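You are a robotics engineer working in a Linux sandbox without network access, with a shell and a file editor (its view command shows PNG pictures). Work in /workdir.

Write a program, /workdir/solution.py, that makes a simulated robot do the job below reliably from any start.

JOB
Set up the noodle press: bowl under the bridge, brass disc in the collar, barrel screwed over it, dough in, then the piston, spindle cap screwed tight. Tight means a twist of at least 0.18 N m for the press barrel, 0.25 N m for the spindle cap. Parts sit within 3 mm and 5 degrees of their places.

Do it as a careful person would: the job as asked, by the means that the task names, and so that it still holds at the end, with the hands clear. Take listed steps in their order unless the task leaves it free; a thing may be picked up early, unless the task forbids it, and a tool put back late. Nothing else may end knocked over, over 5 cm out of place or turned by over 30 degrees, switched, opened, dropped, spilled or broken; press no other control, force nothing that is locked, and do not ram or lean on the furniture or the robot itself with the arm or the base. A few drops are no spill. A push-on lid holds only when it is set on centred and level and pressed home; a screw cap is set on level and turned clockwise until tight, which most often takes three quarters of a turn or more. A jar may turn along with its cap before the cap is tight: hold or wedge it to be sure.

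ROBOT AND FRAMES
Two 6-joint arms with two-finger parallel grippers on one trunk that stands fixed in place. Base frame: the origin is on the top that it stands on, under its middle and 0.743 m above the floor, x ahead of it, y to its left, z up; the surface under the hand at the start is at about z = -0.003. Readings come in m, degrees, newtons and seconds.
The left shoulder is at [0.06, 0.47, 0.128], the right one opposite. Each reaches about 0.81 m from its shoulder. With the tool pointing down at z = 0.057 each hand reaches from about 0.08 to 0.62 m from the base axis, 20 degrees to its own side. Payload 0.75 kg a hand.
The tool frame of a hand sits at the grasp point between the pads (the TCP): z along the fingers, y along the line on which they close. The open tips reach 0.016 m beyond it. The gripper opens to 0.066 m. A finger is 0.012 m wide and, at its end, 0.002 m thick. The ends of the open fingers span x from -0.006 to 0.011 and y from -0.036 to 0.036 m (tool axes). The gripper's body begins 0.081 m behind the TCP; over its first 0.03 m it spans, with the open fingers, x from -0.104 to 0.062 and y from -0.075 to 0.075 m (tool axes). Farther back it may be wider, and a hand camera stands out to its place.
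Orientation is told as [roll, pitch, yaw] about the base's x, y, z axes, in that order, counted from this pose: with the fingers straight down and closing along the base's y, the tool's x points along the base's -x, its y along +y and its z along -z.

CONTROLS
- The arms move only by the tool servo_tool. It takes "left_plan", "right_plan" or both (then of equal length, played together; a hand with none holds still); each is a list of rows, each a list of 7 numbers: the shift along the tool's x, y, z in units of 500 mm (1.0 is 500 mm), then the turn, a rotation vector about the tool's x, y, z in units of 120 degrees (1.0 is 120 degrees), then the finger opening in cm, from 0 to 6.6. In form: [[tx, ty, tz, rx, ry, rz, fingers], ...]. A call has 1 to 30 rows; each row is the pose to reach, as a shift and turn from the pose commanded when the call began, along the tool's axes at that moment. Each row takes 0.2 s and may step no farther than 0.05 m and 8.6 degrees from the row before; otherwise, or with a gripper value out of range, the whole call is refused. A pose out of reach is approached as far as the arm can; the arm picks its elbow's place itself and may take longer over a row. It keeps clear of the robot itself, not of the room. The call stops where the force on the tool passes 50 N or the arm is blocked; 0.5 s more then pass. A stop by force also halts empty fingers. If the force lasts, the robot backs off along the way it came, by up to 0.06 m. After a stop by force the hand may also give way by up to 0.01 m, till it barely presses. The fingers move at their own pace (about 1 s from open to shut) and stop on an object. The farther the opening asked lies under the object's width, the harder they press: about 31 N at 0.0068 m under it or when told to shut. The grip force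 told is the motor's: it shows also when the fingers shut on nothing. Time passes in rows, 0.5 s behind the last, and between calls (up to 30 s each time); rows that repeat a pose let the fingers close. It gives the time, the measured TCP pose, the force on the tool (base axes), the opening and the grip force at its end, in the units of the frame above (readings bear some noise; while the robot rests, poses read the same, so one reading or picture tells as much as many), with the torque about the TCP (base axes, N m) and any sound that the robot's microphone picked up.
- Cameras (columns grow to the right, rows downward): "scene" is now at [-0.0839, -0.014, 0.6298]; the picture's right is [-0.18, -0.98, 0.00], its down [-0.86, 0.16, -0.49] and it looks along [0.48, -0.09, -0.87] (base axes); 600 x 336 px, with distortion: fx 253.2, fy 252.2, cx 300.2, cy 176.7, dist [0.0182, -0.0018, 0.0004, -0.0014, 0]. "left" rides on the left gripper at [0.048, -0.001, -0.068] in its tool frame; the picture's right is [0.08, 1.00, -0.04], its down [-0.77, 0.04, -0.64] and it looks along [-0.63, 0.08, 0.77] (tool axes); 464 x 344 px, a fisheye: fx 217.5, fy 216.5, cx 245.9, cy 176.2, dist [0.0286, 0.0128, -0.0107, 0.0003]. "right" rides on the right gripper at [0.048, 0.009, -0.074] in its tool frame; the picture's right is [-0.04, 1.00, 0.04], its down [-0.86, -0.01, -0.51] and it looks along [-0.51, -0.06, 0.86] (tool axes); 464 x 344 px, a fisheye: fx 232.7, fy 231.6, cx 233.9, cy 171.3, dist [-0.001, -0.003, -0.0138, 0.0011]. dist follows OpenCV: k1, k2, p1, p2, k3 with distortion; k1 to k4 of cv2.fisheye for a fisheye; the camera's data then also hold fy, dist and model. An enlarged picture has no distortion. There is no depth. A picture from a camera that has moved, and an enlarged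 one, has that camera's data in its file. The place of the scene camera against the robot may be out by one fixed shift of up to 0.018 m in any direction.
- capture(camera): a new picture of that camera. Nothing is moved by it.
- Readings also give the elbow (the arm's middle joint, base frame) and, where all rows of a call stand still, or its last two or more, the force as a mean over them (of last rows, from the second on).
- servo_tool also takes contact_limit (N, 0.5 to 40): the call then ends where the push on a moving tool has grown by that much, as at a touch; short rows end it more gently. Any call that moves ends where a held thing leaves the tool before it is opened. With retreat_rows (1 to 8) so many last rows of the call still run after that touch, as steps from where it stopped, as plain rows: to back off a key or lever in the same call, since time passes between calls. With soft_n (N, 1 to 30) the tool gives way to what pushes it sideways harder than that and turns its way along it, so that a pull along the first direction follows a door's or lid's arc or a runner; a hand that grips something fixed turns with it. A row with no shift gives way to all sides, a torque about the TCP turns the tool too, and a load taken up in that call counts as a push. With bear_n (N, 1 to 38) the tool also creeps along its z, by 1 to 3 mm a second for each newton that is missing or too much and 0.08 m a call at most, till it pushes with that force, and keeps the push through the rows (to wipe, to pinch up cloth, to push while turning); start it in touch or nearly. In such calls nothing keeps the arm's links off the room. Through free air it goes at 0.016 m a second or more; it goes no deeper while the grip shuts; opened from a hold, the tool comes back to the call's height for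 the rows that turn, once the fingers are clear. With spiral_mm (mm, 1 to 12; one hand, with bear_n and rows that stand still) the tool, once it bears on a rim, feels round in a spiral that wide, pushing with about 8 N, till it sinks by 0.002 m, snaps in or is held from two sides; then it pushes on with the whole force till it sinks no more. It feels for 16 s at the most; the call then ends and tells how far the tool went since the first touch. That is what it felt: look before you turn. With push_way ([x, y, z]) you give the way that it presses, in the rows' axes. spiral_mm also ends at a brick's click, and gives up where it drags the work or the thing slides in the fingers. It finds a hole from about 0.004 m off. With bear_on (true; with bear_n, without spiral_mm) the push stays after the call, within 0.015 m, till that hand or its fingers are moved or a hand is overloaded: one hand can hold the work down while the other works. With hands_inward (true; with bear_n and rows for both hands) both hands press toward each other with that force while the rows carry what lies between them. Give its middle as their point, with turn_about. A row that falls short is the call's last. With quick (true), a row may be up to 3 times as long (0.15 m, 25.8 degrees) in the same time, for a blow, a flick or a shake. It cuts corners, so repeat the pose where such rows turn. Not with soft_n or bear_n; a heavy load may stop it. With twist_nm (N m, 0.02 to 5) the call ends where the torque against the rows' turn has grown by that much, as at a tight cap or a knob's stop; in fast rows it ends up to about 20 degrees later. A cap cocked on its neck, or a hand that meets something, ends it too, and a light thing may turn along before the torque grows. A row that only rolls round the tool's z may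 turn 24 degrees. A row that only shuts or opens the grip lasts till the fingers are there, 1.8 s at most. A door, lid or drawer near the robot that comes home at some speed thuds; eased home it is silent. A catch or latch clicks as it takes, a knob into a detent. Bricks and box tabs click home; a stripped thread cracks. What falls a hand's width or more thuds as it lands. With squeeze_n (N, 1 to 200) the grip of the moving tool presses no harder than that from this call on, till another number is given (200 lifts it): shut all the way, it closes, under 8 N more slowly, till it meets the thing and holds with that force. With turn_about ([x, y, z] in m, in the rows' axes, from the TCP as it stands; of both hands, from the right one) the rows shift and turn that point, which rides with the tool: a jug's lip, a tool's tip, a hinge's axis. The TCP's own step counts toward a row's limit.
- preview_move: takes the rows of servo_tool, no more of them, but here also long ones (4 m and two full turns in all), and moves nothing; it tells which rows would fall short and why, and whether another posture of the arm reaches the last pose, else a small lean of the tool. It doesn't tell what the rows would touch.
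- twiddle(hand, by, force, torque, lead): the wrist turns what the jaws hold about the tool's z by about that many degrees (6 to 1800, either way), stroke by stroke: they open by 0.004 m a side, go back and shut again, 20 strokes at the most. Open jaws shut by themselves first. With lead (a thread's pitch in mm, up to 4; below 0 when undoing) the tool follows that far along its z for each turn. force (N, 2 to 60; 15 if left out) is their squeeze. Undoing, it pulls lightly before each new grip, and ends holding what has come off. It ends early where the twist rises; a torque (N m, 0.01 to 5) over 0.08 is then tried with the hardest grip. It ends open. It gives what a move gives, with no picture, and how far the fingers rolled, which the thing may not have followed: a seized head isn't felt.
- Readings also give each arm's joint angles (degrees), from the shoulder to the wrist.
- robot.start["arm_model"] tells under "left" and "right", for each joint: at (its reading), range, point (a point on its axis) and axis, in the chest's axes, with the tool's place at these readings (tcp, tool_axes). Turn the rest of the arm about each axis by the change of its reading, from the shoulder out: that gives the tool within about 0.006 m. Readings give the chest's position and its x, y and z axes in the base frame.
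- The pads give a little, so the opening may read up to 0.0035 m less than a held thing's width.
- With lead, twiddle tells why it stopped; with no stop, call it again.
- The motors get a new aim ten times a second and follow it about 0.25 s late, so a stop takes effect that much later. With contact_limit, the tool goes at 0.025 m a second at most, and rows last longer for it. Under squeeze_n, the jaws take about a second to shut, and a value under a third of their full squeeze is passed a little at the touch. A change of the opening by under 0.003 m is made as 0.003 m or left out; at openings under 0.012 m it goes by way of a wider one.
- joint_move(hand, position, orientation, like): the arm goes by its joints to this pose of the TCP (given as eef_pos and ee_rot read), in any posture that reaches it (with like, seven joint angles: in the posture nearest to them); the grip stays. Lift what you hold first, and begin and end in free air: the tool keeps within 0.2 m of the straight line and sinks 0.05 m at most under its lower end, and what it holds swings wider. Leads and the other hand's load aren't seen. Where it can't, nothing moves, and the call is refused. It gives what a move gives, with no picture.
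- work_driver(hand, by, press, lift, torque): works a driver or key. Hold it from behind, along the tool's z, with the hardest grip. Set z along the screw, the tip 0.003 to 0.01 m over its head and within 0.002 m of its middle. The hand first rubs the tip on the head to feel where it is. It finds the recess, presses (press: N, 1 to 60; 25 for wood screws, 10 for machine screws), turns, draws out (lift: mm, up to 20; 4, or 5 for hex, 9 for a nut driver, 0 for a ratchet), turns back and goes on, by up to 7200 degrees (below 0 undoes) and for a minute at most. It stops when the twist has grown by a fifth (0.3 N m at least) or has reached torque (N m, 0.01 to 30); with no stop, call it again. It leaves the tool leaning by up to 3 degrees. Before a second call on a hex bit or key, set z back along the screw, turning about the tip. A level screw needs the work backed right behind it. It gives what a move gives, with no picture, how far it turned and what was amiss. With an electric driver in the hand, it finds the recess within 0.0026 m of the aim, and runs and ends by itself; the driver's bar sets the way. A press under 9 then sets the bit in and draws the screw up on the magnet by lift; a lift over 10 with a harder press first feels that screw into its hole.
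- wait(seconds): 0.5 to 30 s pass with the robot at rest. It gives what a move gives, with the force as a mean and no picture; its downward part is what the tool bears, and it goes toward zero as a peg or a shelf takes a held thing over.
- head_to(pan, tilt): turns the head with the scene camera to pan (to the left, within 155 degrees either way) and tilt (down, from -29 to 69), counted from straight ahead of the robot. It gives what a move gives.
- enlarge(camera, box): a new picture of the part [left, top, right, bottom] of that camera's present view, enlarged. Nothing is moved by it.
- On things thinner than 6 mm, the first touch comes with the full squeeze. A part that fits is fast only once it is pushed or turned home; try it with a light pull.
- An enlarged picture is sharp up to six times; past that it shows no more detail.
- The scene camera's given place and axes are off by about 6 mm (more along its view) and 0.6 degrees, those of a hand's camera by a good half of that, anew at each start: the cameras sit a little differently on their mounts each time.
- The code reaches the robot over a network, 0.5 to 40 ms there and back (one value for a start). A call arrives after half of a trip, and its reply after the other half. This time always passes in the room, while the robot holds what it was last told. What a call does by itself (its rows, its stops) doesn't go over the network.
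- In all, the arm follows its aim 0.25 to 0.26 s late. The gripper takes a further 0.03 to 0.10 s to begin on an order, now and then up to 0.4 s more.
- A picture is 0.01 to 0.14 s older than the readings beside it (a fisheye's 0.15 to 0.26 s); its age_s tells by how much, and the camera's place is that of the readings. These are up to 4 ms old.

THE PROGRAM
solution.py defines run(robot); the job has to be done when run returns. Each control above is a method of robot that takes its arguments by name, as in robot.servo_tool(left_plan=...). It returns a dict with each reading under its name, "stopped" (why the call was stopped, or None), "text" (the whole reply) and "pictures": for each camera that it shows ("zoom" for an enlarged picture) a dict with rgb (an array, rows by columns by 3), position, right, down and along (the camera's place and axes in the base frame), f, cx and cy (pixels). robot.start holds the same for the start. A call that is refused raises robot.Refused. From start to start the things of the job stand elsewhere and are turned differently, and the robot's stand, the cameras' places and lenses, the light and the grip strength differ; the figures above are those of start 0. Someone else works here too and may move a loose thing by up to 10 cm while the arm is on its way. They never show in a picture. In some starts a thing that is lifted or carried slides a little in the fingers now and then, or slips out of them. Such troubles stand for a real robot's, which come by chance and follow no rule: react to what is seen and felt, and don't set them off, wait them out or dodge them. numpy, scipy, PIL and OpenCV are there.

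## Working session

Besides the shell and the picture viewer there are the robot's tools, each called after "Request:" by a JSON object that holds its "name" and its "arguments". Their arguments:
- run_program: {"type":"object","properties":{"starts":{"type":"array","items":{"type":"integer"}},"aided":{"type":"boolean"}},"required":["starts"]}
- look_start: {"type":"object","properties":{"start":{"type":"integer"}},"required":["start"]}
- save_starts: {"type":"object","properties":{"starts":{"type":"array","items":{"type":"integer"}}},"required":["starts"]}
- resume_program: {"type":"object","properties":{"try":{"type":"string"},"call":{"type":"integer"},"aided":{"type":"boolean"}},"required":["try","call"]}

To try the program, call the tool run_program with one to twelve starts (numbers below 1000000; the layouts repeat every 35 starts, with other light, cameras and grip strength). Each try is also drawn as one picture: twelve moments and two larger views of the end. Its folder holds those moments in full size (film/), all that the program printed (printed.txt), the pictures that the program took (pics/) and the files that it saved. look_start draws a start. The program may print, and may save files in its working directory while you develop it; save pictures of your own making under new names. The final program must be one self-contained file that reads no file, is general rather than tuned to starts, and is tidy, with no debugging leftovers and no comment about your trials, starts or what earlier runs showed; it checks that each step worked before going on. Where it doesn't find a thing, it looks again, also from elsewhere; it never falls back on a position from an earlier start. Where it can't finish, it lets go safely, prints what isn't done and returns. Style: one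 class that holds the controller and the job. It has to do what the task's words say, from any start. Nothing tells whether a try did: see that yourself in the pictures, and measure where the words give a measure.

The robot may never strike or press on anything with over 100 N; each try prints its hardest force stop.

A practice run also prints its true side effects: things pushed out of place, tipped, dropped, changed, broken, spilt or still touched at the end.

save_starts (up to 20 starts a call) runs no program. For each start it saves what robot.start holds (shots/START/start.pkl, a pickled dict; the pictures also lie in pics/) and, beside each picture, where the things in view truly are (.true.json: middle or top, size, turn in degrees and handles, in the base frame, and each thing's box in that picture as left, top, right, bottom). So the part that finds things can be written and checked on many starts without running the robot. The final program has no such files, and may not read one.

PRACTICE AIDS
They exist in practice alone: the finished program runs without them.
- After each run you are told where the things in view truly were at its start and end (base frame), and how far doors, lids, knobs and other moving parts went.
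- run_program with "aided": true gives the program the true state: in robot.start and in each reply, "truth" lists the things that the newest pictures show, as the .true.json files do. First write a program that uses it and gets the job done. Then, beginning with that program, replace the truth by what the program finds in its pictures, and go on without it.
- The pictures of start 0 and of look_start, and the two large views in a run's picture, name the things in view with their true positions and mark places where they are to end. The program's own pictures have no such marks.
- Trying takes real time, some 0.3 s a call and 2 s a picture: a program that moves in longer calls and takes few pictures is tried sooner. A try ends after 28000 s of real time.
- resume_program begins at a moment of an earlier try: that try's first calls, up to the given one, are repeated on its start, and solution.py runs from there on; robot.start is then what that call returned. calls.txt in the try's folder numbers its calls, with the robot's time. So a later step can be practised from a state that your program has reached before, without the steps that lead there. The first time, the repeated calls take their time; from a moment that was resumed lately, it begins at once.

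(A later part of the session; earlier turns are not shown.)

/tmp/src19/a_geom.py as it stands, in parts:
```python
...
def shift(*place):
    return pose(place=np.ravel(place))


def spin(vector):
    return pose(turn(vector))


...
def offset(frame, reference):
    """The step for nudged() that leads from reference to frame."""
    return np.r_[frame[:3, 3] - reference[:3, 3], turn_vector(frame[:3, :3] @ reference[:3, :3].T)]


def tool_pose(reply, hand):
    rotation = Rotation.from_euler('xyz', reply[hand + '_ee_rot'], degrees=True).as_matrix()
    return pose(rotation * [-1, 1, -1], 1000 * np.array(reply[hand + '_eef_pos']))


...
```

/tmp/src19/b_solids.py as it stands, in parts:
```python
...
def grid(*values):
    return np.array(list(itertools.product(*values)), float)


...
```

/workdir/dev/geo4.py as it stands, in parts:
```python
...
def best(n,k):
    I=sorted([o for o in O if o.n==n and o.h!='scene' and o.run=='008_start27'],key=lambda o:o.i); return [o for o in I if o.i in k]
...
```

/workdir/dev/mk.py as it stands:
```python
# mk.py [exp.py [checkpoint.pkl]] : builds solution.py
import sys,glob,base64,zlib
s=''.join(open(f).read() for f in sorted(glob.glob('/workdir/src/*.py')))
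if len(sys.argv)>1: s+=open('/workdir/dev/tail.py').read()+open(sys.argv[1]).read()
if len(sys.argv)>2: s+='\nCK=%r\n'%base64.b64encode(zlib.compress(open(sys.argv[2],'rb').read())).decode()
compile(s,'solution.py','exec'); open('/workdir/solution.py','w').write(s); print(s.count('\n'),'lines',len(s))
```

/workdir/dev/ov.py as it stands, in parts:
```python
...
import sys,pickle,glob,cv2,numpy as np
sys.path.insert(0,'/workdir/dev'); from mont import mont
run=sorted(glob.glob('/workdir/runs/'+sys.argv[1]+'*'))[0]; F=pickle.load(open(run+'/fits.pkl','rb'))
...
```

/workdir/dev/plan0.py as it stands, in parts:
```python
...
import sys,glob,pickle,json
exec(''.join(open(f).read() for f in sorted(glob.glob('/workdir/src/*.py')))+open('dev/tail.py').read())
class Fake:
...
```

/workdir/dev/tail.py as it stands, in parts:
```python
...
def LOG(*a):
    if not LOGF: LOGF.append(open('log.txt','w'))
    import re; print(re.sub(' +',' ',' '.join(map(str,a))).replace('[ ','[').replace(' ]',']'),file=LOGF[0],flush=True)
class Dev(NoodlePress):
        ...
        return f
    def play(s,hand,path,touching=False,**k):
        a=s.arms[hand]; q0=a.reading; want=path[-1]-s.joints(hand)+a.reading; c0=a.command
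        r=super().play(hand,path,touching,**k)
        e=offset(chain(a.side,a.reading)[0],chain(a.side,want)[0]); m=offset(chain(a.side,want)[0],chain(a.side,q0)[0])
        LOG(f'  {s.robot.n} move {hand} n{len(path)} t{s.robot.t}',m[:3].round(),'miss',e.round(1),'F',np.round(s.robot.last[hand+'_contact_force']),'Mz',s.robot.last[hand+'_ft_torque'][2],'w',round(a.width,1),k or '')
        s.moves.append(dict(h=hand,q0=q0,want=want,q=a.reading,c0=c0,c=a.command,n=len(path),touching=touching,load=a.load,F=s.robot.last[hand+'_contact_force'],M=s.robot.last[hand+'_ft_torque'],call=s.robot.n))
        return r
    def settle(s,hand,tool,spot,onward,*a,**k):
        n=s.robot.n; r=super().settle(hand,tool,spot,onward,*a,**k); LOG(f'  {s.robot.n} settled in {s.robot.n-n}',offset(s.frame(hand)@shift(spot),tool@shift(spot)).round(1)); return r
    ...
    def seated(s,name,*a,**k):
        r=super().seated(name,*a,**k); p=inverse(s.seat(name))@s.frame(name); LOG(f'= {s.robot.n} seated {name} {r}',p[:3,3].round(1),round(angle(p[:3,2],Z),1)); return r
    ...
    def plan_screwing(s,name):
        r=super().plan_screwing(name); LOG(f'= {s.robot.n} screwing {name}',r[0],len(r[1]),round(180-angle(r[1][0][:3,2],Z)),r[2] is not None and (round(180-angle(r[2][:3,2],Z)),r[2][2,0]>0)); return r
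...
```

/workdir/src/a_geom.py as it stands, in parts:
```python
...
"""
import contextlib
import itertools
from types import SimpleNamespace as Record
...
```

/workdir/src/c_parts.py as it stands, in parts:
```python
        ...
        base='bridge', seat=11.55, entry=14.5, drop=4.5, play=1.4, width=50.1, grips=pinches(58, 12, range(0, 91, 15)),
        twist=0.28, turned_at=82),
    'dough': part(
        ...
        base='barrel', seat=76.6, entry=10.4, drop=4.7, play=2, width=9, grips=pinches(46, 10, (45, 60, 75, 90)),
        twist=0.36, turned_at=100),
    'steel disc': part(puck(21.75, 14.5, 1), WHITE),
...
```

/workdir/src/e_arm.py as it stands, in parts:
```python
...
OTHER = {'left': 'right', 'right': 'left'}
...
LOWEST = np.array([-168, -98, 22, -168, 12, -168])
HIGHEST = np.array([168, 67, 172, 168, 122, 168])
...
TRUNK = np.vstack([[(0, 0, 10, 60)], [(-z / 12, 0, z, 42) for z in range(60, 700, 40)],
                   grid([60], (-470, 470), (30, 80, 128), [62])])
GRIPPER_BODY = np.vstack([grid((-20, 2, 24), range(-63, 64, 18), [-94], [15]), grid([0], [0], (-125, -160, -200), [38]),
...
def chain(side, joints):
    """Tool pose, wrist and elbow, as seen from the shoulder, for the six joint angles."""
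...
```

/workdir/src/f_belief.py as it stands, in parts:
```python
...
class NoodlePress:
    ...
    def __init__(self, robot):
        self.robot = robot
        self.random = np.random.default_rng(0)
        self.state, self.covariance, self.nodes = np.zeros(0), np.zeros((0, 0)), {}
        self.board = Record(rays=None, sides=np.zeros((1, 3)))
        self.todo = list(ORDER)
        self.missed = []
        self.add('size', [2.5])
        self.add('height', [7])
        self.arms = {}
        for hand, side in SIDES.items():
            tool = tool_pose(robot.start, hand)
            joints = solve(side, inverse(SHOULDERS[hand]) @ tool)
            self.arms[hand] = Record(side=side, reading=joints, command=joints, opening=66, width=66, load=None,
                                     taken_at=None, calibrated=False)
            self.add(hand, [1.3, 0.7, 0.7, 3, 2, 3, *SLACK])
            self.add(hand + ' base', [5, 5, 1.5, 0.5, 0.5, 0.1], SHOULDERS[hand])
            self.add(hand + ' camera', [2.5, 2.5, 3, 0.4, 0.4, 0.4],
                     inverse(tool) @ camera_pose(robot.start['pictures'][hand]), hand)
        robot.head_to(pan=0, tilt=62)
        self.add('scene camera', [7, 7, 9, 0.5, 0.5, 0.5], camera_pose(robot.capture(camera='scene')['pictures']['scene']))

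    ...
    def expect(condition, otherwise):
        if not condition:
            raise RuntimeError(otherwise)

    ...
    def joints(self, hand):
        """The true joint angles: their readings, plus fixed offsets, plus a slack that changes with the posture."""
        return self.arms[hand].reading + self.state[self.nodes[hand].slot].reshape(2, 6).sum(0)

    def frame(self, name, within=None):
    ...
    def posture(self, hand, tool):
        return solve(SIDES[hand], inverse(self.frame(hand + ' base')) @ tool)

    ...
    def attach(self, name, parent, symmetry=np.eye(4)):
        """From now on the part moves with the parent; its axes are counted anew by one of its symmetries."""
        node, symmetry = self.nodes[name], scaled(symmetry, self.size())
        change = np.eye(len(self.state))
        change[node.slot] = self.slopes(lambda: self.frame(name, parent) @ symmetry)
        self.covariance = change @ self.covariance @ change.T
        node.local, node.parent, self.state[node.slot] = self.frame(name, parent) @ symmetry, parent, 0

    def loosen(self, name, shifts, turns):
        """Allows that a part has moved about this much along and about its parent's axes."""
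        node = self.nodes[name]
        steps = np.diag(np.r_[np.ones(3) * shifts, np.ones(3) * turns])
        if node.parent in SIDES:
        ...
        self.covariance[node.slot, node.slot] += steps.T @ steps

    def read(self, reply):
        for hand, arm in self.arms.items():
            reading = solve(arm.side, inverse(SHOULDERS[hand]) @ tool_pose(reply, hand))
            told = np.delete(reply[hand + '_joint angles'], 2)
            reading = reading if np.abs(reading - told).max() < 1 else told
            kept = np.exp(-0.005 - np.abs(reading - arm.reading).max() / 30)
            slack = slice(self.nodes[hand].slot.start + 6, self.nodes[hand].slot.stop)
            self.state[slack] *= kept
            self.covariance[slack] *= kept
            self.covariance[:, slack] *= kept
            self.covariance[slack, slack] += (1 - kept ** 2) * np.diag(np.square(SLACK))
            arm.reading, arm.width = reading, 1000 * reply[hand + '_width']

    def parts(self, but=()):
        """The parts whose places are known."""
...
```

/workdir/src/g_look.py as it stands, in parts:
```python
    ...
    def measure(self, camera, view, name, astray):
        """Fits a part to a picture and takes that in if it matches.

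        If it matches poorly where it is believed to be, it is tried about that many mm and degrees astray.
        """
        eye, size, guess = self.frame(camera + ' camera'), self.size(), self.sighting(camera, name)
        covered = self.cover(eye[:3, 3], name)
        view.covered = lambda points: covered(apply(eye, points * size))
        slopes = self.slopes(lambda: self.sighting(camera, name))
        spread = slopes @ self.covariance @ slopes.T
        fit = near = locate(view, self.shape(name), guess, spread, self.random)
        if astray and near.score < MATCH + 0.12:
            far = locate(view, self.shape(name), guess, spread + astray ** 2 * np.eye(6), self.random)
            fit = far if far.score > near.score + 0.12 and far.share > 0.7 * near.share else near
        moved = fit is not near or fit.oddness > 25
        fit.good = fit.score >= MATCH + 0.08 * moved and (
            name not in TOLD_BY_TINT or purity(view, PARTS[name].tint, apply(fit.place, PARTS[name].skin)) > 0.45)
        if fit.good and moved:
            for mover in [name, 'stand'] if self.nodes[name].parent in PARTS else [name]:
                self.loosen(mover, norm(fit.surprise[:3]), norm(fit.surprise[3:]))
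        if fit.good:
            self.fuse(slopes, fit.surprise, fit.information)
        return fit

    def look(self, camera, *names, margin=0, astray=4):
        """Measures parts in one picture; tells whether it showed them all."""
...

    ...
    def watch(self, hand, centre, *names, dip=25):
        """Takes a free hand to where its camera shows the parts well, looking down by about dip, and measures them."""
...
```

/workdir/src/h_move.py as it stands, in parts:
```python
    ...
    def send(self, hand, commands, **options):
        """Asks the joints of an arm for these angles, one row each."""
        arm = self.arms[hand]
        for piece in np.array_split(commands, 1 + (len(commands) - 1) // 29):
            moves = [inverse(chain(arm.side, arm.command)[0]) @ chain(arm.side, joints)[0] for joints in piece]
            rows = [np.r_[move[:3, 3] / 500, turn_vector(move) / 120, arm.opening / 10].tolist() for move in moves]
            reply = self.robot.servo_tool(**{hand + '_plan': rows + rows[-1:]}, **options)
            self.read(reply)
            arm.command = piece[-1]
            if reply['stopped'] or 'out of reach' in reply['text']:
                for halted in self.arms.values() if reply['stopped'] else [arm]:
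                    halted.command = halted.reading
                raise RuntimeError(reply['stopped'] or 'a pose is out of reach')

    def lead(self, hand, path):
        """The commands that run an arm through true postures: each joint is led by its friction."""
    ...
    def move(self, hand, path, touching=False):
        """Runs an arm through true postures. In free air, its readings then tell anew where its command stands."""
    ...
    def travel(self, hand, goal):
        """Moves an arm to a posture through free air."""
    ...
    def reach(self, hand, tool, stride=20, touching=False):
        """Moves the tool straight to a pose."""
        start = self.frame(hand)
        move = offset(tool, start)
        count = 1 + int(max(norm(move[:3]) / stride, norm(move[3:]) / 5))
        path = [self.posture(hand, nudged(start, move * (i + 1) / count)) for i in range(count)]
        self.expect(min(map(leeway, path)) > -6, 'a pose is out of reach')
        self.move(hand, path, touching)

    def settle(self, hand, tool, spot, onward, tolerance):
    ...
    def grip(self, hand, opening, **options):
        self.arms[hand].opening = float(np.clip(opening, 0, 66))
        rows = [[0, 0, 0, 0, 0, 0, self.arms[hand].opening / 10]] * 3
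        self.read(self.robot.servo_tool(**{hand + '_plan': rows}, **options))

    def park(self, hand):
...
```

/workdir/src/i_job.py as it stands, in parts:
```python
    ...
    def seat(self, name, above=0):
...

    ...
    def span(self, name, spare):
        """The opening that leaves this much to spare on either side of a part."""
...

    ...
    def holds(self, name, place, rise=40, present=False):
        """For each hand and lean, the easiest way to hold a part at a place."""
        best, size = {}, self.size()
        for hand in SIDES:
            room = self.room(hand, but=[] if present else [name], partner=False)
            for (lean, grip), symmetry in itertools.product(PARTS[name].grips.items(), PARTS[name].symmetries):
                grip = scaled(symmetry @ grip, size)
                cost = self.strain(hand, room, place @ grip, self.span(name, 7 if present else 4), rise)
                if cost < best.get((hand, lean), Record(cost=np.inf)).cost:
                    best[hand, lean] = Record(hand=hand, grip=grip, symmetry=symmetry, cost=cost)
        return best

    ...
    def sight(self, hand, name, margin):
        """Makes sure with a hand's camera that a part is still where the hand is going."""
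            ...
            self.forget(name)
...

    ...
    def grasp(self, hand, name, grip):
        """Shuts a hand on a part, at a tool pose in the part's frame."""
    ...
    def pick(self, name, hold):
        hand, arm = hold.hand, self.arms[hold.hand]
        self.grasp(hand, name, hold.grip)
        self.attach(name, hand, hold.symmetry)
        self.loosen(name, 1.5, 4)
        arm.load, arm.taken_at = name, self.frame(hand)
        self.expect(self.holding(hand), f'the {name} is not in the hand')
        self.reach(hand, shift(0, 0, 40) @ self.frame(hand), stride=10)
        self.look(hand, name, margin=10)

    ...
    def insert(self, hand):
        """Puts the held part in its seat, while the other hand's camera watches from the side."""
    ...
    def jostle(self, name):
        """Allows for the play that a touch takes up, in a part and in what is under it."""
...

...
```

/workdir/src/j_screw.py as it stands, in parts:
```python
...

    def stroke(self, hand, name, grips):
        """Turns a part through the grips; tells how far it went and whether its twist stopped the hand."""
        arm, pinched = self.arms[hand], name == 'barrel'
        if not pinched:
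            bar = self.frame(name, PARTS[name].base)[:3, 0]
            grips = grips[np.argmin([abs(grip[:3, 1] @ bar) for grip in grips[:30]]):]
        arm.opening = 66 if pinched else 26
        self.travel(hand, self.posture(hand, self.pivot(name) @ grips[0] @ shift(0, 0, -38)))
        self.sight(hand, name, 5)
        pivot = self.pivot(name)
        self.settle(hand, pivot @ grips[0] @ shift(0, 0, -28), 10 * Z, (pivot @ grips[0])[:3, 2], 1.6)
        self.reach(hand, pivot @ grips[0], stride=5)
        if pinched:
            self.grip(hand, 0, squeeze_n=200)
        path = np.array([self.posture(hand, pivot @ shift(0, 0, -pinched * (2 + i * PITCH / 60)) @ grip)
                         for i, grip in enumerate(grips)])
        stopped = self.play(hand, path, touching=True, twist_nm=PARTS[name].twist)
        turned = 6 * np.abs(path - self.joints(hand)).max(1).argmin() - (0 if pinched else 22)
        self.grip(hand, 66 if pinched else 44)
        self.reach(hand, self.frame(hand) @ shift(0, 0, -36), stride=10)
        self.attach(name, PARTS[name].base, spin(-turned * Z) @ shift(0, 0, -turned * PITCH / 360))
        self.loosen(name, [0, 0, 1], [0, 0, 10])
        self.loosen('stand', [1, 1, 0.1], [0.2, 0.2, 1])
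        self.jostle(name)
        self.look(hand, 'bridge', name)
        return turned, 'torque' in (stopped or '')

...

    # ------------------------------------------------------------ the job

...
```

```bash
cd /workdir && python3 - <<'E'
import sys; sys.path.insert(0,'/workdir/dev'); from ed import *
sub('h',"arm.opening / 10].tolist() for move in moves]","arm.opening / 10].round(7).tolist() for move in moves]")
sub('h',"""        rows = [[0, 0, 0, 0, 0, 0, self.arms[hand].opening / 10]] * 3
        self.read(self.robot.servo_tool(**{hand + '_plan': rows}, **options))
""","""        self.send(hand, [self.arms[hand].command] * 2, **options)
""")
sub('h',"""        self.expect(min(map(leeway, path)) > -6, 'a pose is out of reach')
        self.move(hand, path, touching)
""","""        self.move(hand, np.clip(path, LOWEST - 6, HIGHEST + 6), touching)
""")
cut('j','    def stroke(self','    # ------------------------------------------------------------ the job','''    def wind(self, hand, path, twist):
        """Turns along postures 1.5 degrees apart, one at a time once the twist rises.

        Tells how far the hand went, and whether the twist rose well over the one given.
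        """
        arm, commands = self.arms[hand], self.lead(hand, path)
        done, stiff, excess, width = 0, 0, 0, arm.width
        while done < len(commands) and excess < 0.6 and stiff < 28 and arm.width > width - 2.5:
            count = 1 if stiff or not done else min(8, len(commands) - done)
            self.send(hand, commands[done:done + count][(count - 1) % 4::4])
            stiff = stiff + 1 if arm.twist > 0.45 * twist else 0
            excess += max(0, arm.twist / twist - 1.3)
            done += count
        return 1.5 * done, excess >= 0.6

    def stroke(self, hand, name, grips):
        """Turns a part through the grips; tells how far it went and whether it came tight."""
        arm, pinched = self.arms[hand], name == 'barrel'
        if not pinched:
            bar = self.frame(name, PARTS[name].base)[:3, 0]
            grips = grips[np.argmin([abs(grip[:3, 1] @ bar) for grip in grips[:30]]):]
        arm.opening = 66 if pinched else 26
        self.travel(hand, self.posture(hand, self.pivot(name) @ grips[0] @ shift(0, 0, -38)))
        self.sight(hand, name, 5)
        pivot = self.pivot(name)
        self.settle(hand, pivot @ grips[0] @ shift(0, 0, -28), 10 * Z, (pivot @ grips[0])[:3, 2], 1.6)
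        self.reach(hand, pivot @ grips[0], stride=5)
        if pinched:
            self.grip(hand, 0, squeeze_n=200)
        path = [self.posture(hand, pivot @ shift(0, 0, -pinched * (2 + i * PITCH / 60)) @ grip)
                for i, grip in enumerate(grips)]
        path = np.vstack([np.linspace(a, b, 4, endpoint=False) for a, b in zip(path, path[1:] + path[-1:])])
        turned, tight = self.wind(hand, path, PARTS[name].twist)
        turned = turned if pinched else max(0, turned - 22)
        self.grip(hand, 66 if pinched else 44)
        self.reach(hand, self.frame(hand) @ shift(0, 0, -36), stride=10)
        self.attach(name, PARTS[name].base, spin(-turned * Z) @ shift(0, 0, -turned * PITCH / 360))
        self.loosen(name, [0, 0, 1], [0, 0, 10])
        self.loosen('stand', [1, 1, 0.1], [0.2, 0.2, 1])
        self.jostle(name)
        self.look(hand, 'bridge', name)
        return turned, tight

    def screw(self, name):
        """Turns a part until it is tight, with the stand held, and checks that it is down on its seat."""
        facts = PARTS[name]
        hand, grips, brace = self.plan_screwing(name)
        other, total, tight = OTHER[hand], 0, False
        self.grasp(other, 'stand', brace)
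        self.loosen('stand', [1.5, 1.5, 0.3], [0.3, 0.3, 1.5])
        while total < 1300 and not tight:
            self.expect(self.arms[other].width > self.span('stand', -2.5), 'the stand is not held')
            turned, tight = self.stroke(hand, name, grips)
            total += max(turned, 100)
        self.grip(other, self.span('stand', 7))
        self.reach(other, self.frame(other) @ shift(0, 0, -APPROACH), stride=10)
        self.loosen('stand', [1, 1, 0.3], [0.3, 0.3, 1])
        self.loosen(name, [0.5, 0.5, 1.5], 1)
        self.expect(self.watch(other, self.frame(name)[:3, 3], facts.base, name), f'the {name} is not seen')
        if not self.seated(name, facts.drop - 1, 4):
            self.attach(name, None)
        self.expect(tight and self.seated(name, 1.3, 2.5), f'the {name} is not screwed down tight')

''')
sub('c','twist=0.28','twist=0.18'); sub('c','twist=0.36','twist=0.25')
sub('f',"""            arm.reading, arm.width = reading, 1000 * reply[hand + '_width']
""","""            arm.reading, arm.width = reading, 1000 * reply[hand + '_width']
            arm.twist = -tool_pose(reply, hand)[:3, 2] @ reply[hand + '_ft_torque']
""")
sub('f',"width=66, load=None,\n                                     taken_at","width=66, twist=0,\n                                     load=None, taken_at")
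sub('f',"        self.missed = []\n","        self.missed, self.tried = [], []\n")
sub('g',"""        if fit.good and moved:
            for mover in [name, 'stand'] if self.nodes[name].parent in PARTS else [name]:
                self.loosen(mover, norm(fit.surprise[:3]), norm(fit.surprise[3:]))
""","""        if fit.good and moved:
            self.loosen(name, 1, 2)
            self.loosen('stand' if self.nodes[name].parent in PARTS else name, *norm(fit.surprise.reshape(2, 3), axis=1))
""")
sub('e',"grid([60], (-470, 470), (30, 80, 128), [62])])","grid([60], (-470, 470), [128], [62]), grid((0, 60, 120), (-530, -470, -410, 410, 470, 530), [40], [55])])")
sub('i',"""                if cost < best.get((hand, lean), Record(cost=np.inf)).cost:
                    best[hand, lean] = Record(hand=hand, grip=grip, symmetry=symmetry, cost=cost)""","""                cost += 0.7 * self.tried.count((name, hand, lean))
                if cost < best.get((hand, lean), Record(cost=np.inf)).cost:
                    best[hand, lean] = Record(hand=hand, lean=lean, grip=grip, symmetry=symmetry, cost=cost)""")
sub('i',"""        self.grasp(hand, name, hold.grip)
        self.attach(name, hand, hold.symmetry)""","""        self.tried.append((name, hand, hold.lean))
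        self.grasp(hand, name, hold.grip)
        self.attach(name, hand, hold.symmetry)""")
sub('a',"import contextlib\n","")
cut('dev/tail.py',"    def play(s","    def settle(s","""    def move(s,hand,path,touching=False):
        a=s.arms[hand]; q0=a.reading; want=path[-1]-s.joints(hand)+a.reading; c0=a.command
        try: super().move(hand,path,touching)
        finally:
            e=offset(chain(a.side,a.reading)[0],chain(a.side,want)[0]); m=offset(chain(a.side,want)[0],chain(a.side,q0)[0])
            LOG(f'  {s.robot.n} move {hand} n{len(path)} t{s.robot.t}',m[:3].round(),'miss',e.round(1),'F',np.round(s.robot.last[hand+'_contact_force']),'w',round(a.width,1))
            s.moves.append(dict(h=hand,q0=q0,want=want,q=a.reading,c0=c0,c=a.command,n=len(path),touching=touching,load=a.load,F=s.robot.last[hand+'_contact_force'],M=s.robot.last[hand+'_ft_torque'],call=s.robot.n))
    def send(s,hand,*a,**k):
        super().send(hand,*a,**k); TW.append(round(100*s.arms[hand].twist))
    def wind(s,hand,*a):
        TW.clear(); o=OTHER[hand]; p=s.frame(o)
        try: return super().wind(hand,*a)
        finally: LOG(f'= {s.robot.n} wind',*TW,'| F',np.round(s.robot.last[hand+'_contact_force']),'brace',offset(s.frame(o),p)[:3].round())
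""")
sub('dev/tail.py',"LOGF=[]\n","LOGF=[]; TW=[]\n")
E
grep -n "self.play\|\.play(" src/*.py; nproc; (python3 dev/plan0.py 0 > /tmp/p0.txt 2>&1 & python3 dev/plan0.py 1 > /tmp/p1.txt 2>&1; wait); cat /tmp/p0.txt /tmp/p1.txt | sort -n
```

```text
2
0 bow 0.3r18 bri 1.6r0 dis 1.5l15 bar 1.8l45(r56,0,60) dou 2.8l15 pis 1.4l15 cap 3.2l60(r56,0,30) 10s
1 bow 0.2r18 bri 1.3r0 dis 1.0l0 bar 5.0l75(l56,0,60) dou 2.5l15 pis 1.0l0 cap 4.7l60(l57,0,30) 10s
2 bow 0.2r18 bri 4.4r0 dis 2.8l30 bar 4.1r75(r56,0,60) dou 3.4r30 pis 1.7r15 cap 2.9l60(r57,0,60) 9s
3 bow 0.2r18 bri 1.7r0 dis 0.8l0 bar 4.9r75(l56,0,45) dou 2.0l15 pis 1.1l15 cap 3.3l60(l57,10,30) 13s
5 bow 0.4r18 bri 0.8r0 dis 0.7l0 bar 2.5l45(r56,0,60) dou 1.9l15 pis 1.2r15 cap 2.5l45(r56,0,30) 12s
6 bow 0.2l18 bri 4.7r0* dis 1.9l30 bar 1.8l45(l56,0,60) dou 1.2l0 pis 0.7l0 cap 2.9l60(l56,0,-45) 8s
7 bow 0.2r18 bri 1.9r0 dis 2.0l15 bar 1.7l45(r56,0,60) dou 4.2l30 pis 1.9l30 cap 3.0l60(r57,0,60) 9s
8 bow 0.4r18 bri 0.9r0 dis 1.5l15 bar 1.8l45(l56,0,60) dou 2.5l15 pis 1.3l15 cap 2.9l60(r57,0,60) 13s
9 bow 0.9r23 bri 0.9r0 dis 0.7l0 bar 2.8l60(r56,0,60) dou 1.3l0 pis 0.8l0 cap 2.9l45(l57,0,30) 13s
10 bow 0.2r18 bri 1.4r0 dis 1.4l15 bar 2.4r45(r56,0,60) dou 2.6l15 pis 1.0r0 cap 2.8l60(r57,0,30) 10s
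11 bow 0.2r18 bri 2.1r15 dis 1.6r15 bar 2.0l30(l56,0,60) dou 1.9l0 pis 1.7l15 cap 2.5l45(l57,10,60) 10s
12 bow 0.5r18 bri 1.0r0 dis 0.8r0 bar 1.8l45(r56,0,45) dou 1.3l0 pis 1.1r15 cap 2.8l45(l56,0,30) 13s
13 bow 0.2r18 bri 1.9r0 dis 1.1r0 bar 1.8l45(l56,0,60) dou 4.2l135 pis 1.2l0 cap 4.2r75(l56,10,60) 12s
14 bow 0.4r18 bri 0.8r0 dis 0.7l0 bar 1.8l30(l56,0,60) dou 1.8l15 pis 1.1l15 cap 2.9l45(r56,0,30) 13s
15 bow 0.2r18 bri 1.6r0 dis 1.4r15 bar 6.6l90(r56,0,-60) dou 3.0r30 pis 2.9l0* cap 6.7l60*(r56,0,-45) 11s
16 bow 0.3r18 bri 1.7r0 dis 1.0r0 bar 1.6l30(l56,0,60) dou 2.6l15 pis 1.3l15 cap 3.2l60(r57,0,60) 13s
17 bow 0.3r18 bri 0.8r0 dis 0.7r0 bar 2.3l45(r56,0,45) dou 1.2l0 pis 0.8l0 cap 2.6l45(l56,0,30) 13s
18 bow 0.2r18 bri 1.0r0 dis 0.9r0 bar 1.7l45(r56,0,60) dou 2.4r15 pis 1.3l15 cap 2.9l60(r56,20,30) 14s
19 bow 0.2r18 bri 1.1r0 dis 2.0r30 bar 1.5l45(r56,0,60) dou 1.2r0 pis 1.5r15 cap 3.0r60(r57,0,-45) 8s
20 bow 0.3r18 bri 1.0r0 dis 0.7l0 bar 4.0l75(r56,0,60) dou 2.1r15 pis 1.3l15 cap 2.9r60(r56,0,30) 14s
21 bow 0.4r18 bri 1.9r0 dis 1.6r15 bar 2.1l45(r56,0,60) dou 1.9l0 pis 1.2l0 cap 2.9r60(r57,0,60) 13s
22 bow 0.3l18 bri 1.2r0 dis 1.3r15 bar 3.2l60(l56,0,60) dou 2.4r15 pis 0.9l0 cap 3.0l60(l57,0,30) 11s
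23 bow 0.2r18 bri 1.8r15 dis 0.7l0 bar 2.4l45(l56,0,60) dou 1.2l0 pis 0.7l0 cap 2.9l60(l56,0,-45) 11s
24 bow 0.2r18 bri 1.4r0 dis 0.9r0 bar 3.4l60(r56,0,60) dou 2.3r15 pis 2.1l30 cap 3.6l60(r57,0,30) 9s
25 bow 0.3r18 bri 1.0r0 dis 0.8l0 bar 3.1l60(l56,0,45) dou 1.6l0 pis 1.3l15 cap 2.8l60(r56,0,60) 13s
27 bow 0.4l18 bri 0.8r0 dis 0.7r0 bar 2.4l45(r56,0,45) dou 1.2l0 pis 0.9l0 cap 3.5l60(l57,0,30) 13s
28 bow 0.3r18 bri 0.9r0 dis 0.7r0 bar 3.0l60(r56,0,45) dou 1.6l0 pis 1.1l0 cap 2.9l60(r57,10,30) 13s
29 bow 0.2r18 bri 0.8r0 dis 0.8r0 bar 2.0r45(r56,0,45) dou 2.0l15 pis 1.2l15 cap 3.4l60(r57,10,30) 12s
30 bow 0.3r18 bri 0.8r0 dis 0.8r0 bar 2.0l45(r56,0,60) dou 2.4r15 pis 1.4l15 cap 3.0l60(r56,0,30) 10s
31 bow 0.2r18 bri 1.7r0 dis 0.9l0 bar 2.5l45(l56,0,60) dou 4.5r135 pis 0.9l0 cap 2.9l60(l56,0,30) 10s
32 bow 0.2r18 bri 0.9r0 dis 0.6l0 bar 1.8l45(l56,0,60) dou 1.2l0 pis 1.1r15 cap 3.2l45(l56,0,30) 11s
33 bow 0.2r18 bri 0.9r0 dis 0.7r0 bar 2.1l45(r56,0,60) dou 2.1l15 pis 1.3l15 cap 3.8l60(r56,10,30) 11s
34 bow 0.2r18 bri 0.8r0 dis 1.2r15 bar 1.6l45(r56,0,45) dou 2.0r15 pis 2.4l30 cap 3.1l60(r56,0,30) 9s
39 bow 0.2r18 bri 2.1r0 dis 2.5r15 bar 3.0l45(l56,0,60) dou 3.4r30 pis 0.9l0 cap 4.2l75(l57,0,30) 10s
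```

```bash
cd /workdir && python3 dev/mk.py dev/full.py
```

```text
1488 lines 80538
```

Request:
{"name": "run_program", "arguments": {"starts": [1,6,15], "aided": true}}

```text
start 1: the program ran to its end; ended at 950 s after 626 calls; force stops 0; side effects: none; picture: runs/026_start1/film.png
truly, at the start (base frame, m): noodle press stand middle [0.252, 0.051, 0.05], turned 90.0 degrees; blue-rimmed bowl middle [0.144, -0.114, 0.027], turned -72.0 degrees; press bridge middle [0.382, -0.127, 0.015], turned -159.0 degrees; brass noodle disc middle [0.474, 0.186, 0.013], turned -21.0 degrees; rice dough roll middle [0.453, 0.009, 0.027], turned 37.0 degrees; green piston middle [0.155, 0.186, 0.017], turned 126.0 degrees; press barrel middle [0.288, 0.449, 0.022], turned -86.0 degrees; spindle cap middle [0.141, 0.312, 0.02], turned -92.0 degrees; blue board middle [0.304, 0.063, 0.001], turned 84.0 degrees; slotted steel disc middle [0.412, 0.135, 0.013], turned 84.0 degrees
truly, at the end (base frame, m): noodle press stand middle [0.252, 0.052, 0.05], turned 90.0 degrees; blue-rimmed bowl middle [0.252, 0.053, 0.04], turned -58.0 degrees; press bridge middle [0.252, 0.053, 0.08], turned -91.0 degrees; brass noodle disc middle [0.252, 0.054, 0.09], turned -51.0 degrees; rice dough roll middle [0.252, 0.052, 0.118], turned 22.0 degrees; green piston middle [0.253, 0.053, 0.15], turned 141.0 degrees; press barrel middle [0.252, 0.053, 0.125], turned -96.0 degrees; spindle cap middle [0.252, 0.053, 0.208], turned 3.0 degrees; slotted steel disc middle [0.412, 0.135, 0.013], turned 84.0 degrees; red gift box left inner wall middle [0.431, 0.779, -0.002], turned to -0.0 degrees (shut 90.0, open 0.0)
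truly, parts that move: red gift box left inner wall turns from 90 (shut) to 0 (open) degrees: -0 at the start, -0 to -0 on the way, -0 at the end; red gift box left wall top turns from 90 (shut) to 0 (open) degrees: -0 at the start, -0 to -0 on the way, -0 at the end; red gift box left back ear turns from 90 (shut) to 0 (open) degrees: 0 at the start, 0 to 0 on the way, 0 at the end; red gift box left lid wing turns from 90 (shut) to 0 (open) degrees: 0 at the start, 0 to 0 on the way, 0 at the end; red gift box left outer wall turns from 90 (shut) to 0 (open) degrees: -0 at the start, -0 to -0 on the way, -0 at the end
Setback: the bowl is not where it was
The noodle press is set up.

start 6: the program ran to its end; ended at 1173 s after 731 calls; force stops 1, the hardest at 50 N; side effects: none; picture: runs/026_start6/film.png
truly, at the start (base frame, m): noodle press stand middle [0.254, 0.194, 0.051], turned -2.0 degrees; blue-rimmed bowl middle [0.253, -0.062, 0.027], turned -152.0 degrees; press bridge middle [0.421, -0.187, 0.014], turned 105.0 degrees; brass noodle disc middle [0.18, -0.164, 0.013], turned 119.0 degrees; rice dough roll middle [0.419, 0.154, 0.027], turned -145.0 degrees; green piston middle [0.498, 0.233, 0.017], turned 128.0 degrees; press barrel middle [0.292, 0.431, 0.023], turned 76.0 degrees; spindle cap middle [0.452, 0.336, 0.021], turned -176.0 degrees; blue board middle [0.34, -0.026, 0.0], turned 88.0 degrees; slotted steel disc middle [0.437, 0.054, 0.013], turned 88.0 degrees
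truly, at the end (base frame, m): noodle press stand middle [0.254, 0.195, 0.051], turned -2.0 degrees; blue-rimmed bowl middle [0.254, 0.195, 0.04], turned -167.0 degrees; press bridge middle [0.252, 0.195, 0.082], turned 177.0 degrees; brass noodle disc middle [0.253, 0.195, 0.093], turned 132.0 degrees; rice dough roll middle [0.251, 0.197, 0.122], turned -155.0 degrees; green piston middle [0.251, 0.196, 0.155], turned 105.0 degrees; press barrel middle [0.252, 0.195, 0.13], turned -149.0 degrees; spindle cap middle [0.25, 0.195, 0.218], turned 27.0 degrees; red gift box left lid wing middle [0.346, 0.735, -0.003], turned to 0.0 degrees (shut 90.0, open 0.0); red gift box left back ear middle [0.419, 0.764, -0.003], turned to 0.0 degrees (shut 90.0, open 0.0); red gift box left inner wall middle [0.523, 0.731, -0.003], turned to -0.0 degrees (shut 90.0, open 0.0); red gift box tuck flap middle [0.238, 0.784, -0.003], turned to -0.0 degrees (shut 90.0, open 0.0); red gift box left wall top middle [0.508, 0.759, -0.003], turned to -0.0 degrees (shut 90.0, open 0.0)
truly, parts that move: red gift box left lid wing turns from 90 (shut) to 0 (open) degrees: 0 at the start, 0 to 0 on the way, 0 at the end; red gift box left back ear turns from 90 (shut) to 0 (open) degrees: 0 at the start, 0 to 0 on the way, 0 at the end; red gift box left inner wall turns from 90 (shut) to 0 (open) degrees: -0 at the start, -0 to -0 on the way, -0 at the end; red gift box tuck flap turns from 90 (shut) to 0 (open) degrees: -0 at the start, -0 to -0 on the way, -0 at the end; red gift box left wall top turns from 90 (shut) to 0 (open) degrees: -0 at the start, -0 to -0 on the way, -0 at the end; red gift box lid turns from 90 (shut) to 0 (open) degrees: -0 at the start, -0 to -0 on the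 way, -0 at the end; red gift box left outer wall turns from 90 (shut) to 0 (open) degrees: -0 at the start, -0 to -0 on the way, -0 at the end; red gift box back wall turns from 90 (shut) to 0 (open) degrees: -0 at the start, -0 to -0 on the way, -0 at the end
Setback: the bowl is not where it was
Setback: stopped in row 3 (left hand): the force on the tool passed its limit at 50 N (the readings are from after the stop); the commanded pose is now the measured one
Setback: stopped in row 5 (right hand): the held thing left the tool; the commanded pose is now the measured one
Setback: stopped in row 5 (left hand): the held thing left the tool; the commanded pose is now the measured one
Setback: the cap is not where it was
Setback: the cap is not where it was
Setback: the cap is not where it was
Setback: the cap is not where it was
Setback: the cap is not where it was
Setback: the cap is not where it was
Setback: the cap is not where it was
Setback: the cap is not where it was
Setback: the cap is not where it was
Setback: the cap is not where it was
Not done: cap

start 15: the program ran to its end; ended at 402 s after 261 calls; force stops 15, the hardest at 61 N; side effects: np barrel is still touched; picture: runs/026_start15/film.png
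truly, at the start (base frame, m): noodle press stand middle [0.447, -0.208, 0.053], turned 113.0 degrees; blue-rimmed bowl middle [0.185, -0.208, 0.028], turned -135.0 degrees; press bridge middle [0.396, 0.002, 0.015], turned 89.0 degrees; brass noodle disc middle [0.459, 0.019, 0.013], turned -83.0 degrees; rice dough roll middle [0.092, 0.183, 0.019], turned 135.0 degrees; green piston middle [0.444, 0.297, 0.014], turned 33.0 degrees; press barrel middle [0.32, 0.211, 0.033], turned -130.0 degrees; spindle cap middle [0.33, 0.415, 0.018], turned 84.0 degrees; slotted steel disc middle [0.382, 0.124, 0.013], turned 99.0 degrees; blue board middle [0.303, 0.029, 0.001], turned 99.0 degrees
truly, at the end (base frame, m): noodle press stand middle [0.398, 0.102, 0.053], turned 163.0 degrees; blue-rimmed bowl middle [0.399, 0.104, 0.042], turned -109.0 degrees; press bridge middle [0.328, 0.196, 0.072], turned -90.0 degrees; rice dough roll middle [0.092, 0.183, 0.019], turned 135.0 degrees; green piston middle [0.444, 0.298, 0.014], turned 31.0 degrees; press barrel middle [0.326, 0.205, 0.121], turned -169.0 degrees; spindle cap middle [0.33, 0.416, 0.018], turned 85.0 degrees; slotted steel disc middle [0.386, 0.192, 0.013], turned 85.0 degrees; blue board middle [0.302, 0.03, 0.001], turned 98.0 degrees
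k: stopped in row 6 (left hand): the force on the tool passed its limit at 50 N (the readings are from after the stop); the commanded pose is now the measured one
Setback: stopped in row 6 (left hand): the force on the tool passed its limit at 50 N (the readings are from after the stop); the commanded pose is now the measured one
Setback: stopped in row 7 (left hand): the force on the tool passed its limit at 50 N (the readings are from after the stop); the commanded pose is now the measured one
Setback: stopped in row 7 (left hand): the arm was blocked; the commanded pose is now the measured one
Setback: stopped in row 7 (left hand): the force on the tool passed its limit at 54 N (the readings are from after the stop); the commanded pose is now the measured one
Setback: stopped in row 4 (left hand): the force on the tool passed its limit at 56 N (the readings are from after the stop); the commanded pose is now the measured one
Setback: stopped in row 3 (left hand): the force on the tool passed its limit at 50 N (the readings are from after the stop); the commanded pose is now the measured one
Setback: stopped in row 5 (left hand): the force on the tool passed its limit at 61 N (the readings are from after the stop); the commanded pose is now the measured one
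Setback: stopped in row 3 (left hand): the force on the tool passed its limit at 52 N (the readings are from after the stop); the commanded pose is now the measured one
Setback: stopped in row 3 (left hand): the force on the tool passed its limit at 55 N (the readings are from after the stop); the commanded pose is now the measured one
Setback: stopped in row 4 (left hand): the force on the tool passed its limit at 54 N (the readings are from after the stop); the commanded pose is now the measured one
Setback: stopped in row 3 (left hand): the force on the tool passed its limit at 56 N (the readings are from after the stop); the commanded pose is now the measured one
Setback: stopped in row 2 (left hand): the force on the tool passed its limit at 51 N (the readings are from after the stop); the commanded pose is now the measured one
Setback: stopped in row 3 (left hand): the force on the tool passed its limit at 52 N (the readings are from after the stop); the commanded pose is now the measured one
Setback: stopped in row 3 (left hand): the force on the tool passed its limit at 55 N (the readings are from after the stop); the commanded pose is now the measured one
Not done: barrel, dough, piston, cap
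```

```bash
cd /workdir && grep -E "wind|stroke|seated (cap|barrel)" runs/026_start1/log.txt | cut -c1-200; echo; grep -E "^=|TEXT|REFUSED" runs/026_start6/log.txt | grep -v "checkpoint\|bracket\|calibrated\|^TEXT" | cut -c1-250 | sed -n '3,48p'
```

```text
= 226 seated barrel True [0.3 -0.8 4.5] 0.4
= 232 seated barrel True [-0. -0.3 4.1] 0.1
= 289 wind -3 5 6 5 7 5 5 6 11 6 9 7 9 7 2 2 2 1 0 4 5 9 7 6 6 4 6 7 7 6 5 6 4 | F [3. -2. 10.] brace [0. 0. -0.]
= 292 stroke 336.0 False [0.2 0.1 2.6]
= 343 wind -5 4 2 2 2 6 5 5 13 6 10 12 14 12 13 11 11 13 9 9 7 8 7 5 4 4 2 2 7 4 4 7 7 11 7 10 9 11 11 13 8 8 5 8 | F [-0. 2. 3.] brace [-0. 0. -0.]
= 346 stroke 336.0 False [0.4 0.3 1.8]
= 371 wind 0 1 7 6 4 9 8 6 10 14 18 16 15 21 22 25 23 29 28 | F [-0. 3. 7.] brace [0. 0. -0.]
= 374 stroke 91.5 True [0.1 0. 0.5]
= 378 seated barrel True [0.1 0.2 0.5] 0.4
= 378 seated barrel True [0.1 0.2 0.5] 0.4
= 475 seated cap True [0.6 1. 3.9] 0.4
= 481 seated cap True [0.3 0.4 3.6] 0.3
= 523 wind -2 0 1 -3 4 2 5 6 3 4 2 4 1 1 5 1 5 4 4 3 2 3 3 5 7 | F [2. -4. 2.] brace [0. 0. -0.]
= 526 stroke 260.0 False [0.2 0.4 2.6]
= 550 wind -1 -2 0 0 5 4 5 4 6 6 6 3 3 3 2 3 2 1 | F [4. -7. 4.] brace [0. 0. -0.]
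= 553 stroke 182.0 False [0.3 0.4 1.8]
= 578 wind 5 1 3 0 9 8 6 2 0 9 3 7 3 2 5 1 7 7 3 7 | F [-1. 2. -0.] brace [0. 0. -0.]
= 581 stroke 206.0 False [0.3 0.4 0.7]
= 604 wind 3 4 6 4 4 8 3 6 4 2 6 8 7 2 6 6 10 18 | F [-3. 6. -2.] brace [0. 0. -0.]
= 607 stroke 182.0 False [0.3 0.4 -0.]
= 617 wind 1 5 6 36 52 | F [-2. -1. -5.] brace [-0. 0. -0.]
= 620 stroke 17.0 True [1.4 -0.9 1.2]
= 624 seated cap True [0.3 0.1 0.] 1.2
= 624 seated cap True [0.3 0.1 0.] 1.2

== 55 t83.4 SETBACK the bowl is not where it was ['pick', 'grasp', 'sight']
= 71 seek scene [('bowl', [280.0, -102.0, 5.0], 0)]
= route bowl cost 0.4 ('left', 23) None
= 90 seated bowl False [0.4 -2.1 0.7] 1.4
= 98 seated bowl True [0.1 -0.3 0.3] 0.5
= 104 seated bowl True [0.3 0.4 -0.2] 0.7
= route bridge cost 5.0 ('left', 45) None
== 125 t171.9 SETBACK stopped in row 3 (left hand): the force on the tool passed its limit at 50 N (the readings are from after the stop); the commanded pose is now the measured one ['insert', 'carry', 'travel', 'move', 'move', 'send', 'send']
= route bridge cost 4.7 ('right', 0) [235. 0. 3.46]
== 154 t213.6 SETBACK stopped in row 5 (right hand): the held thing left the tool; the commanded pose is now the measured one ['set_down', 'lower', 'settle', 'settle', 'move', 'move', 'send', 'send']
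= 173 seek scene [('bridge', [234.0, 7.0, 6.0], 2)]
= route bridge cost 0.7 ('left', 0) None
= 194 seated bridge True [-0.2 -0. 0.3] 0.4
= 200 seated bridge True [-0.2 0.3 0.1] 0.5
= route disc cost 2.0 ('left', 30) None
= 229 seated disc True [1. -0.3 1.7] 0.2
= 235 seated disc True [1.1 -0.2 0.5] 0.2
= route barrel cost 4.3 ('left', 75) None
= 264 seated barrel True [-0. 0. 3.4] 0.4
= 270 seated barrel True [0.1 0. 3.6] 0.4
= 278 screwing barrel left 56 0 (60, np.True_)
= 326 wind 2 8 8 0 2 9 3 8 5 6 3 0 8 6 3 -3 -2 6 4 2 4 5 8 8 5 3 9 3 2 7 3 2 -2 6 | F [1. 0. 4.] brace [-0. 0. 0.]
= 329 stroke 336.0 False [-0. -0.2 1.8]
= 366 wind -2 4 7 7 4 0 5 1 2 1 2 2 2 4 2 6 3 3 2 6 6 4 6 10 17 16 17 19 23 6 72 | F [-1. 0. 2.] brace [-0. 0. 0.]
= 369 stroke 298.5 True [0. -0.1 0.5]
= 373 seated barrel True [0.1 -0.2 0.4] 0.4
= 373 seated barrel True [0.1 -0.2 0.4] 0.4
= route dough cost 1.2 ('left', 0) None
= 402 seated dough True [1.7 -0.7 52.1] 0.6
= 408 seated dough True [1.5 0.6 0.2] 0.1
= route piston cost 0.8 ('left', 0) None
= 434 seated piston True [-0.4 -0.1 17.4] 0.1
= 440 seated piston True [-0.5 0.2 -0.] 0.1
= route cap cost 3.0 ('left', 60) None
== 453 t658.5 SETBACK stopped in row 5 (left hand): the held thing left the tool; the commanded pose is now the measured one ['pick', 'reach', 'move', 'move', 'send', 'send']
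= 466 seek scene [('cap', [449.0, 291.0, 37.0], 110)]
= route cap cost 3.2 ('left', 60) None
= 486 seated cap True [-0.3 -0.5 3.3] 0.4
= 492 seated cap True [-0.2 -0. 2.9] 0.2
= 497 screwing cap left 56 0 (60, np.False_)
= 537 wind 2 -2 3 1 6 4 5 1 2 5 5 4 5 0 4 5 3 4 3 0 3 7 2 4 4 6 3 | F [-3. 3. -2.] brace [0. 0. 0.]
= 540 stroke 290.0 False [0. 0. 1.8]
= 563 wind -1 3 2 0 6 3 5 4 4 4 5 6 8 4 7 4 4 6 | F [2. -1. -1.] brace [-0. 0. 0.]
= 566 stroke 182.0 False [0.4 0.2 -2.1]
== 569 t837.0 SETBACK the cap is not where it was ['screw', 'stroke', 'stroke', 'sight']
= 575 screwing cap left 56 0 (45, np.False_)
```

```bash
cd /workdir && grep -E "^=|REFUSED" runs/026_start15/log.txt | grep -v "checkpoint\|bracket\|calibrated" | sed 's/(the readings.*one//' | cut -c1-200 | sed -n '2,24p'
```

```text
= route bowl cost 0.2 ('right', 18) None
= 76 seated bowl True [-0.1 2. 0.4] 0.4
= 82 seated bowl True [0.5 1. -0.3] 0.8
= route bridge cost 1.7 ('right', 0) None
= 118 seated bridge True [0.1 0. -0.1] 0.6
= 124 seated bridge True [0.5 0.5 -0.2] 0.4
= route disc cost 1.4 ('right', 15) None
= 154 seated disc True [0.4 -0.9 1.4] 0.2
= 160 seated disc True [-0.4 -0.6 0.4] 0.2
= route barrel cost 6.6 ('left', 90) None
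= 194 seated barrel False [0.7 0. 7.4] 0.5
== 202 t317.2 SETBACK stopped in row 4 (left hand): the arm was blocked; the commanded pose is now the measured one ['insert', 'lower', 'settle', 'settle', 'move', 'move', 'send', 'send']
== 206 t324.7 SETBACK stopped in row 4 (left hand): the force on the tool passed its limit at 50 N  ['unload', 'travel', 'move', 'move', 'send', 'send']
== 209 t329.1 SETBACK stopped in row 6 (left hand): the force on the tool passed its limit at 50 N  ['unload', 'travel', 'move', 'move', 'send', 'send']
== 212 t333.6 SETBACK stopped in row 6 (left hand): the force on the tool passed its limit at 50 N  ['unload', 'travel', 'move', 'move', 'send', 'send']
== 215 t338.1 SETBACK stopped in row 7 (left hand): the force on the tool passed its limit at 50 N  ['unload', 'travel', 'move', 'move', 'send', 'send']
== 218 t342.6 SETBACK stopped in row 7 (left hand): the arm was blocked; the commanded pose is now the measured one ['unload', 'travel', 'move', 'move', 'send', 'send']
== 222 t351.9 SETBACK stopped in row 7 (left hand): the force on the tool passed its limit at 54 N  ['unload', 'reach', 'move', 'move', 'send', 'send']
== 226 t357.2 SETBACK stopped in row 4 (left hand): the force on the tool passed its limit at 56 N  ['unload', 'reach', 'move', 'move', 'send', 'send']
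== 230 t362.5 SETBACK stopped in row 3 (left hand): the force on the tool passed its limit at 50 N  ['unload', 'reach', 'move', 'move', 'send', 'send']
== 234 t368.0 SETBACK stopped in row 5 (left hand): the force on the tool passed its limit at 61 N  ['unload', 'reach', 'move', 'move', 'send', 'send']
== 238 t373.1 SETBACK stopped in row 3 (left hand): the force on the tool passed its limit at 52 N  ['unload', 'reach', 'move', 'move', 'send', 'send']
== 242 t378.1 SETBACK stopped in row 3 (left hand): the force on the tool passed its limit at 55 N  ['unload', 'reach', 'move', 'move', 'send', 'send']
```

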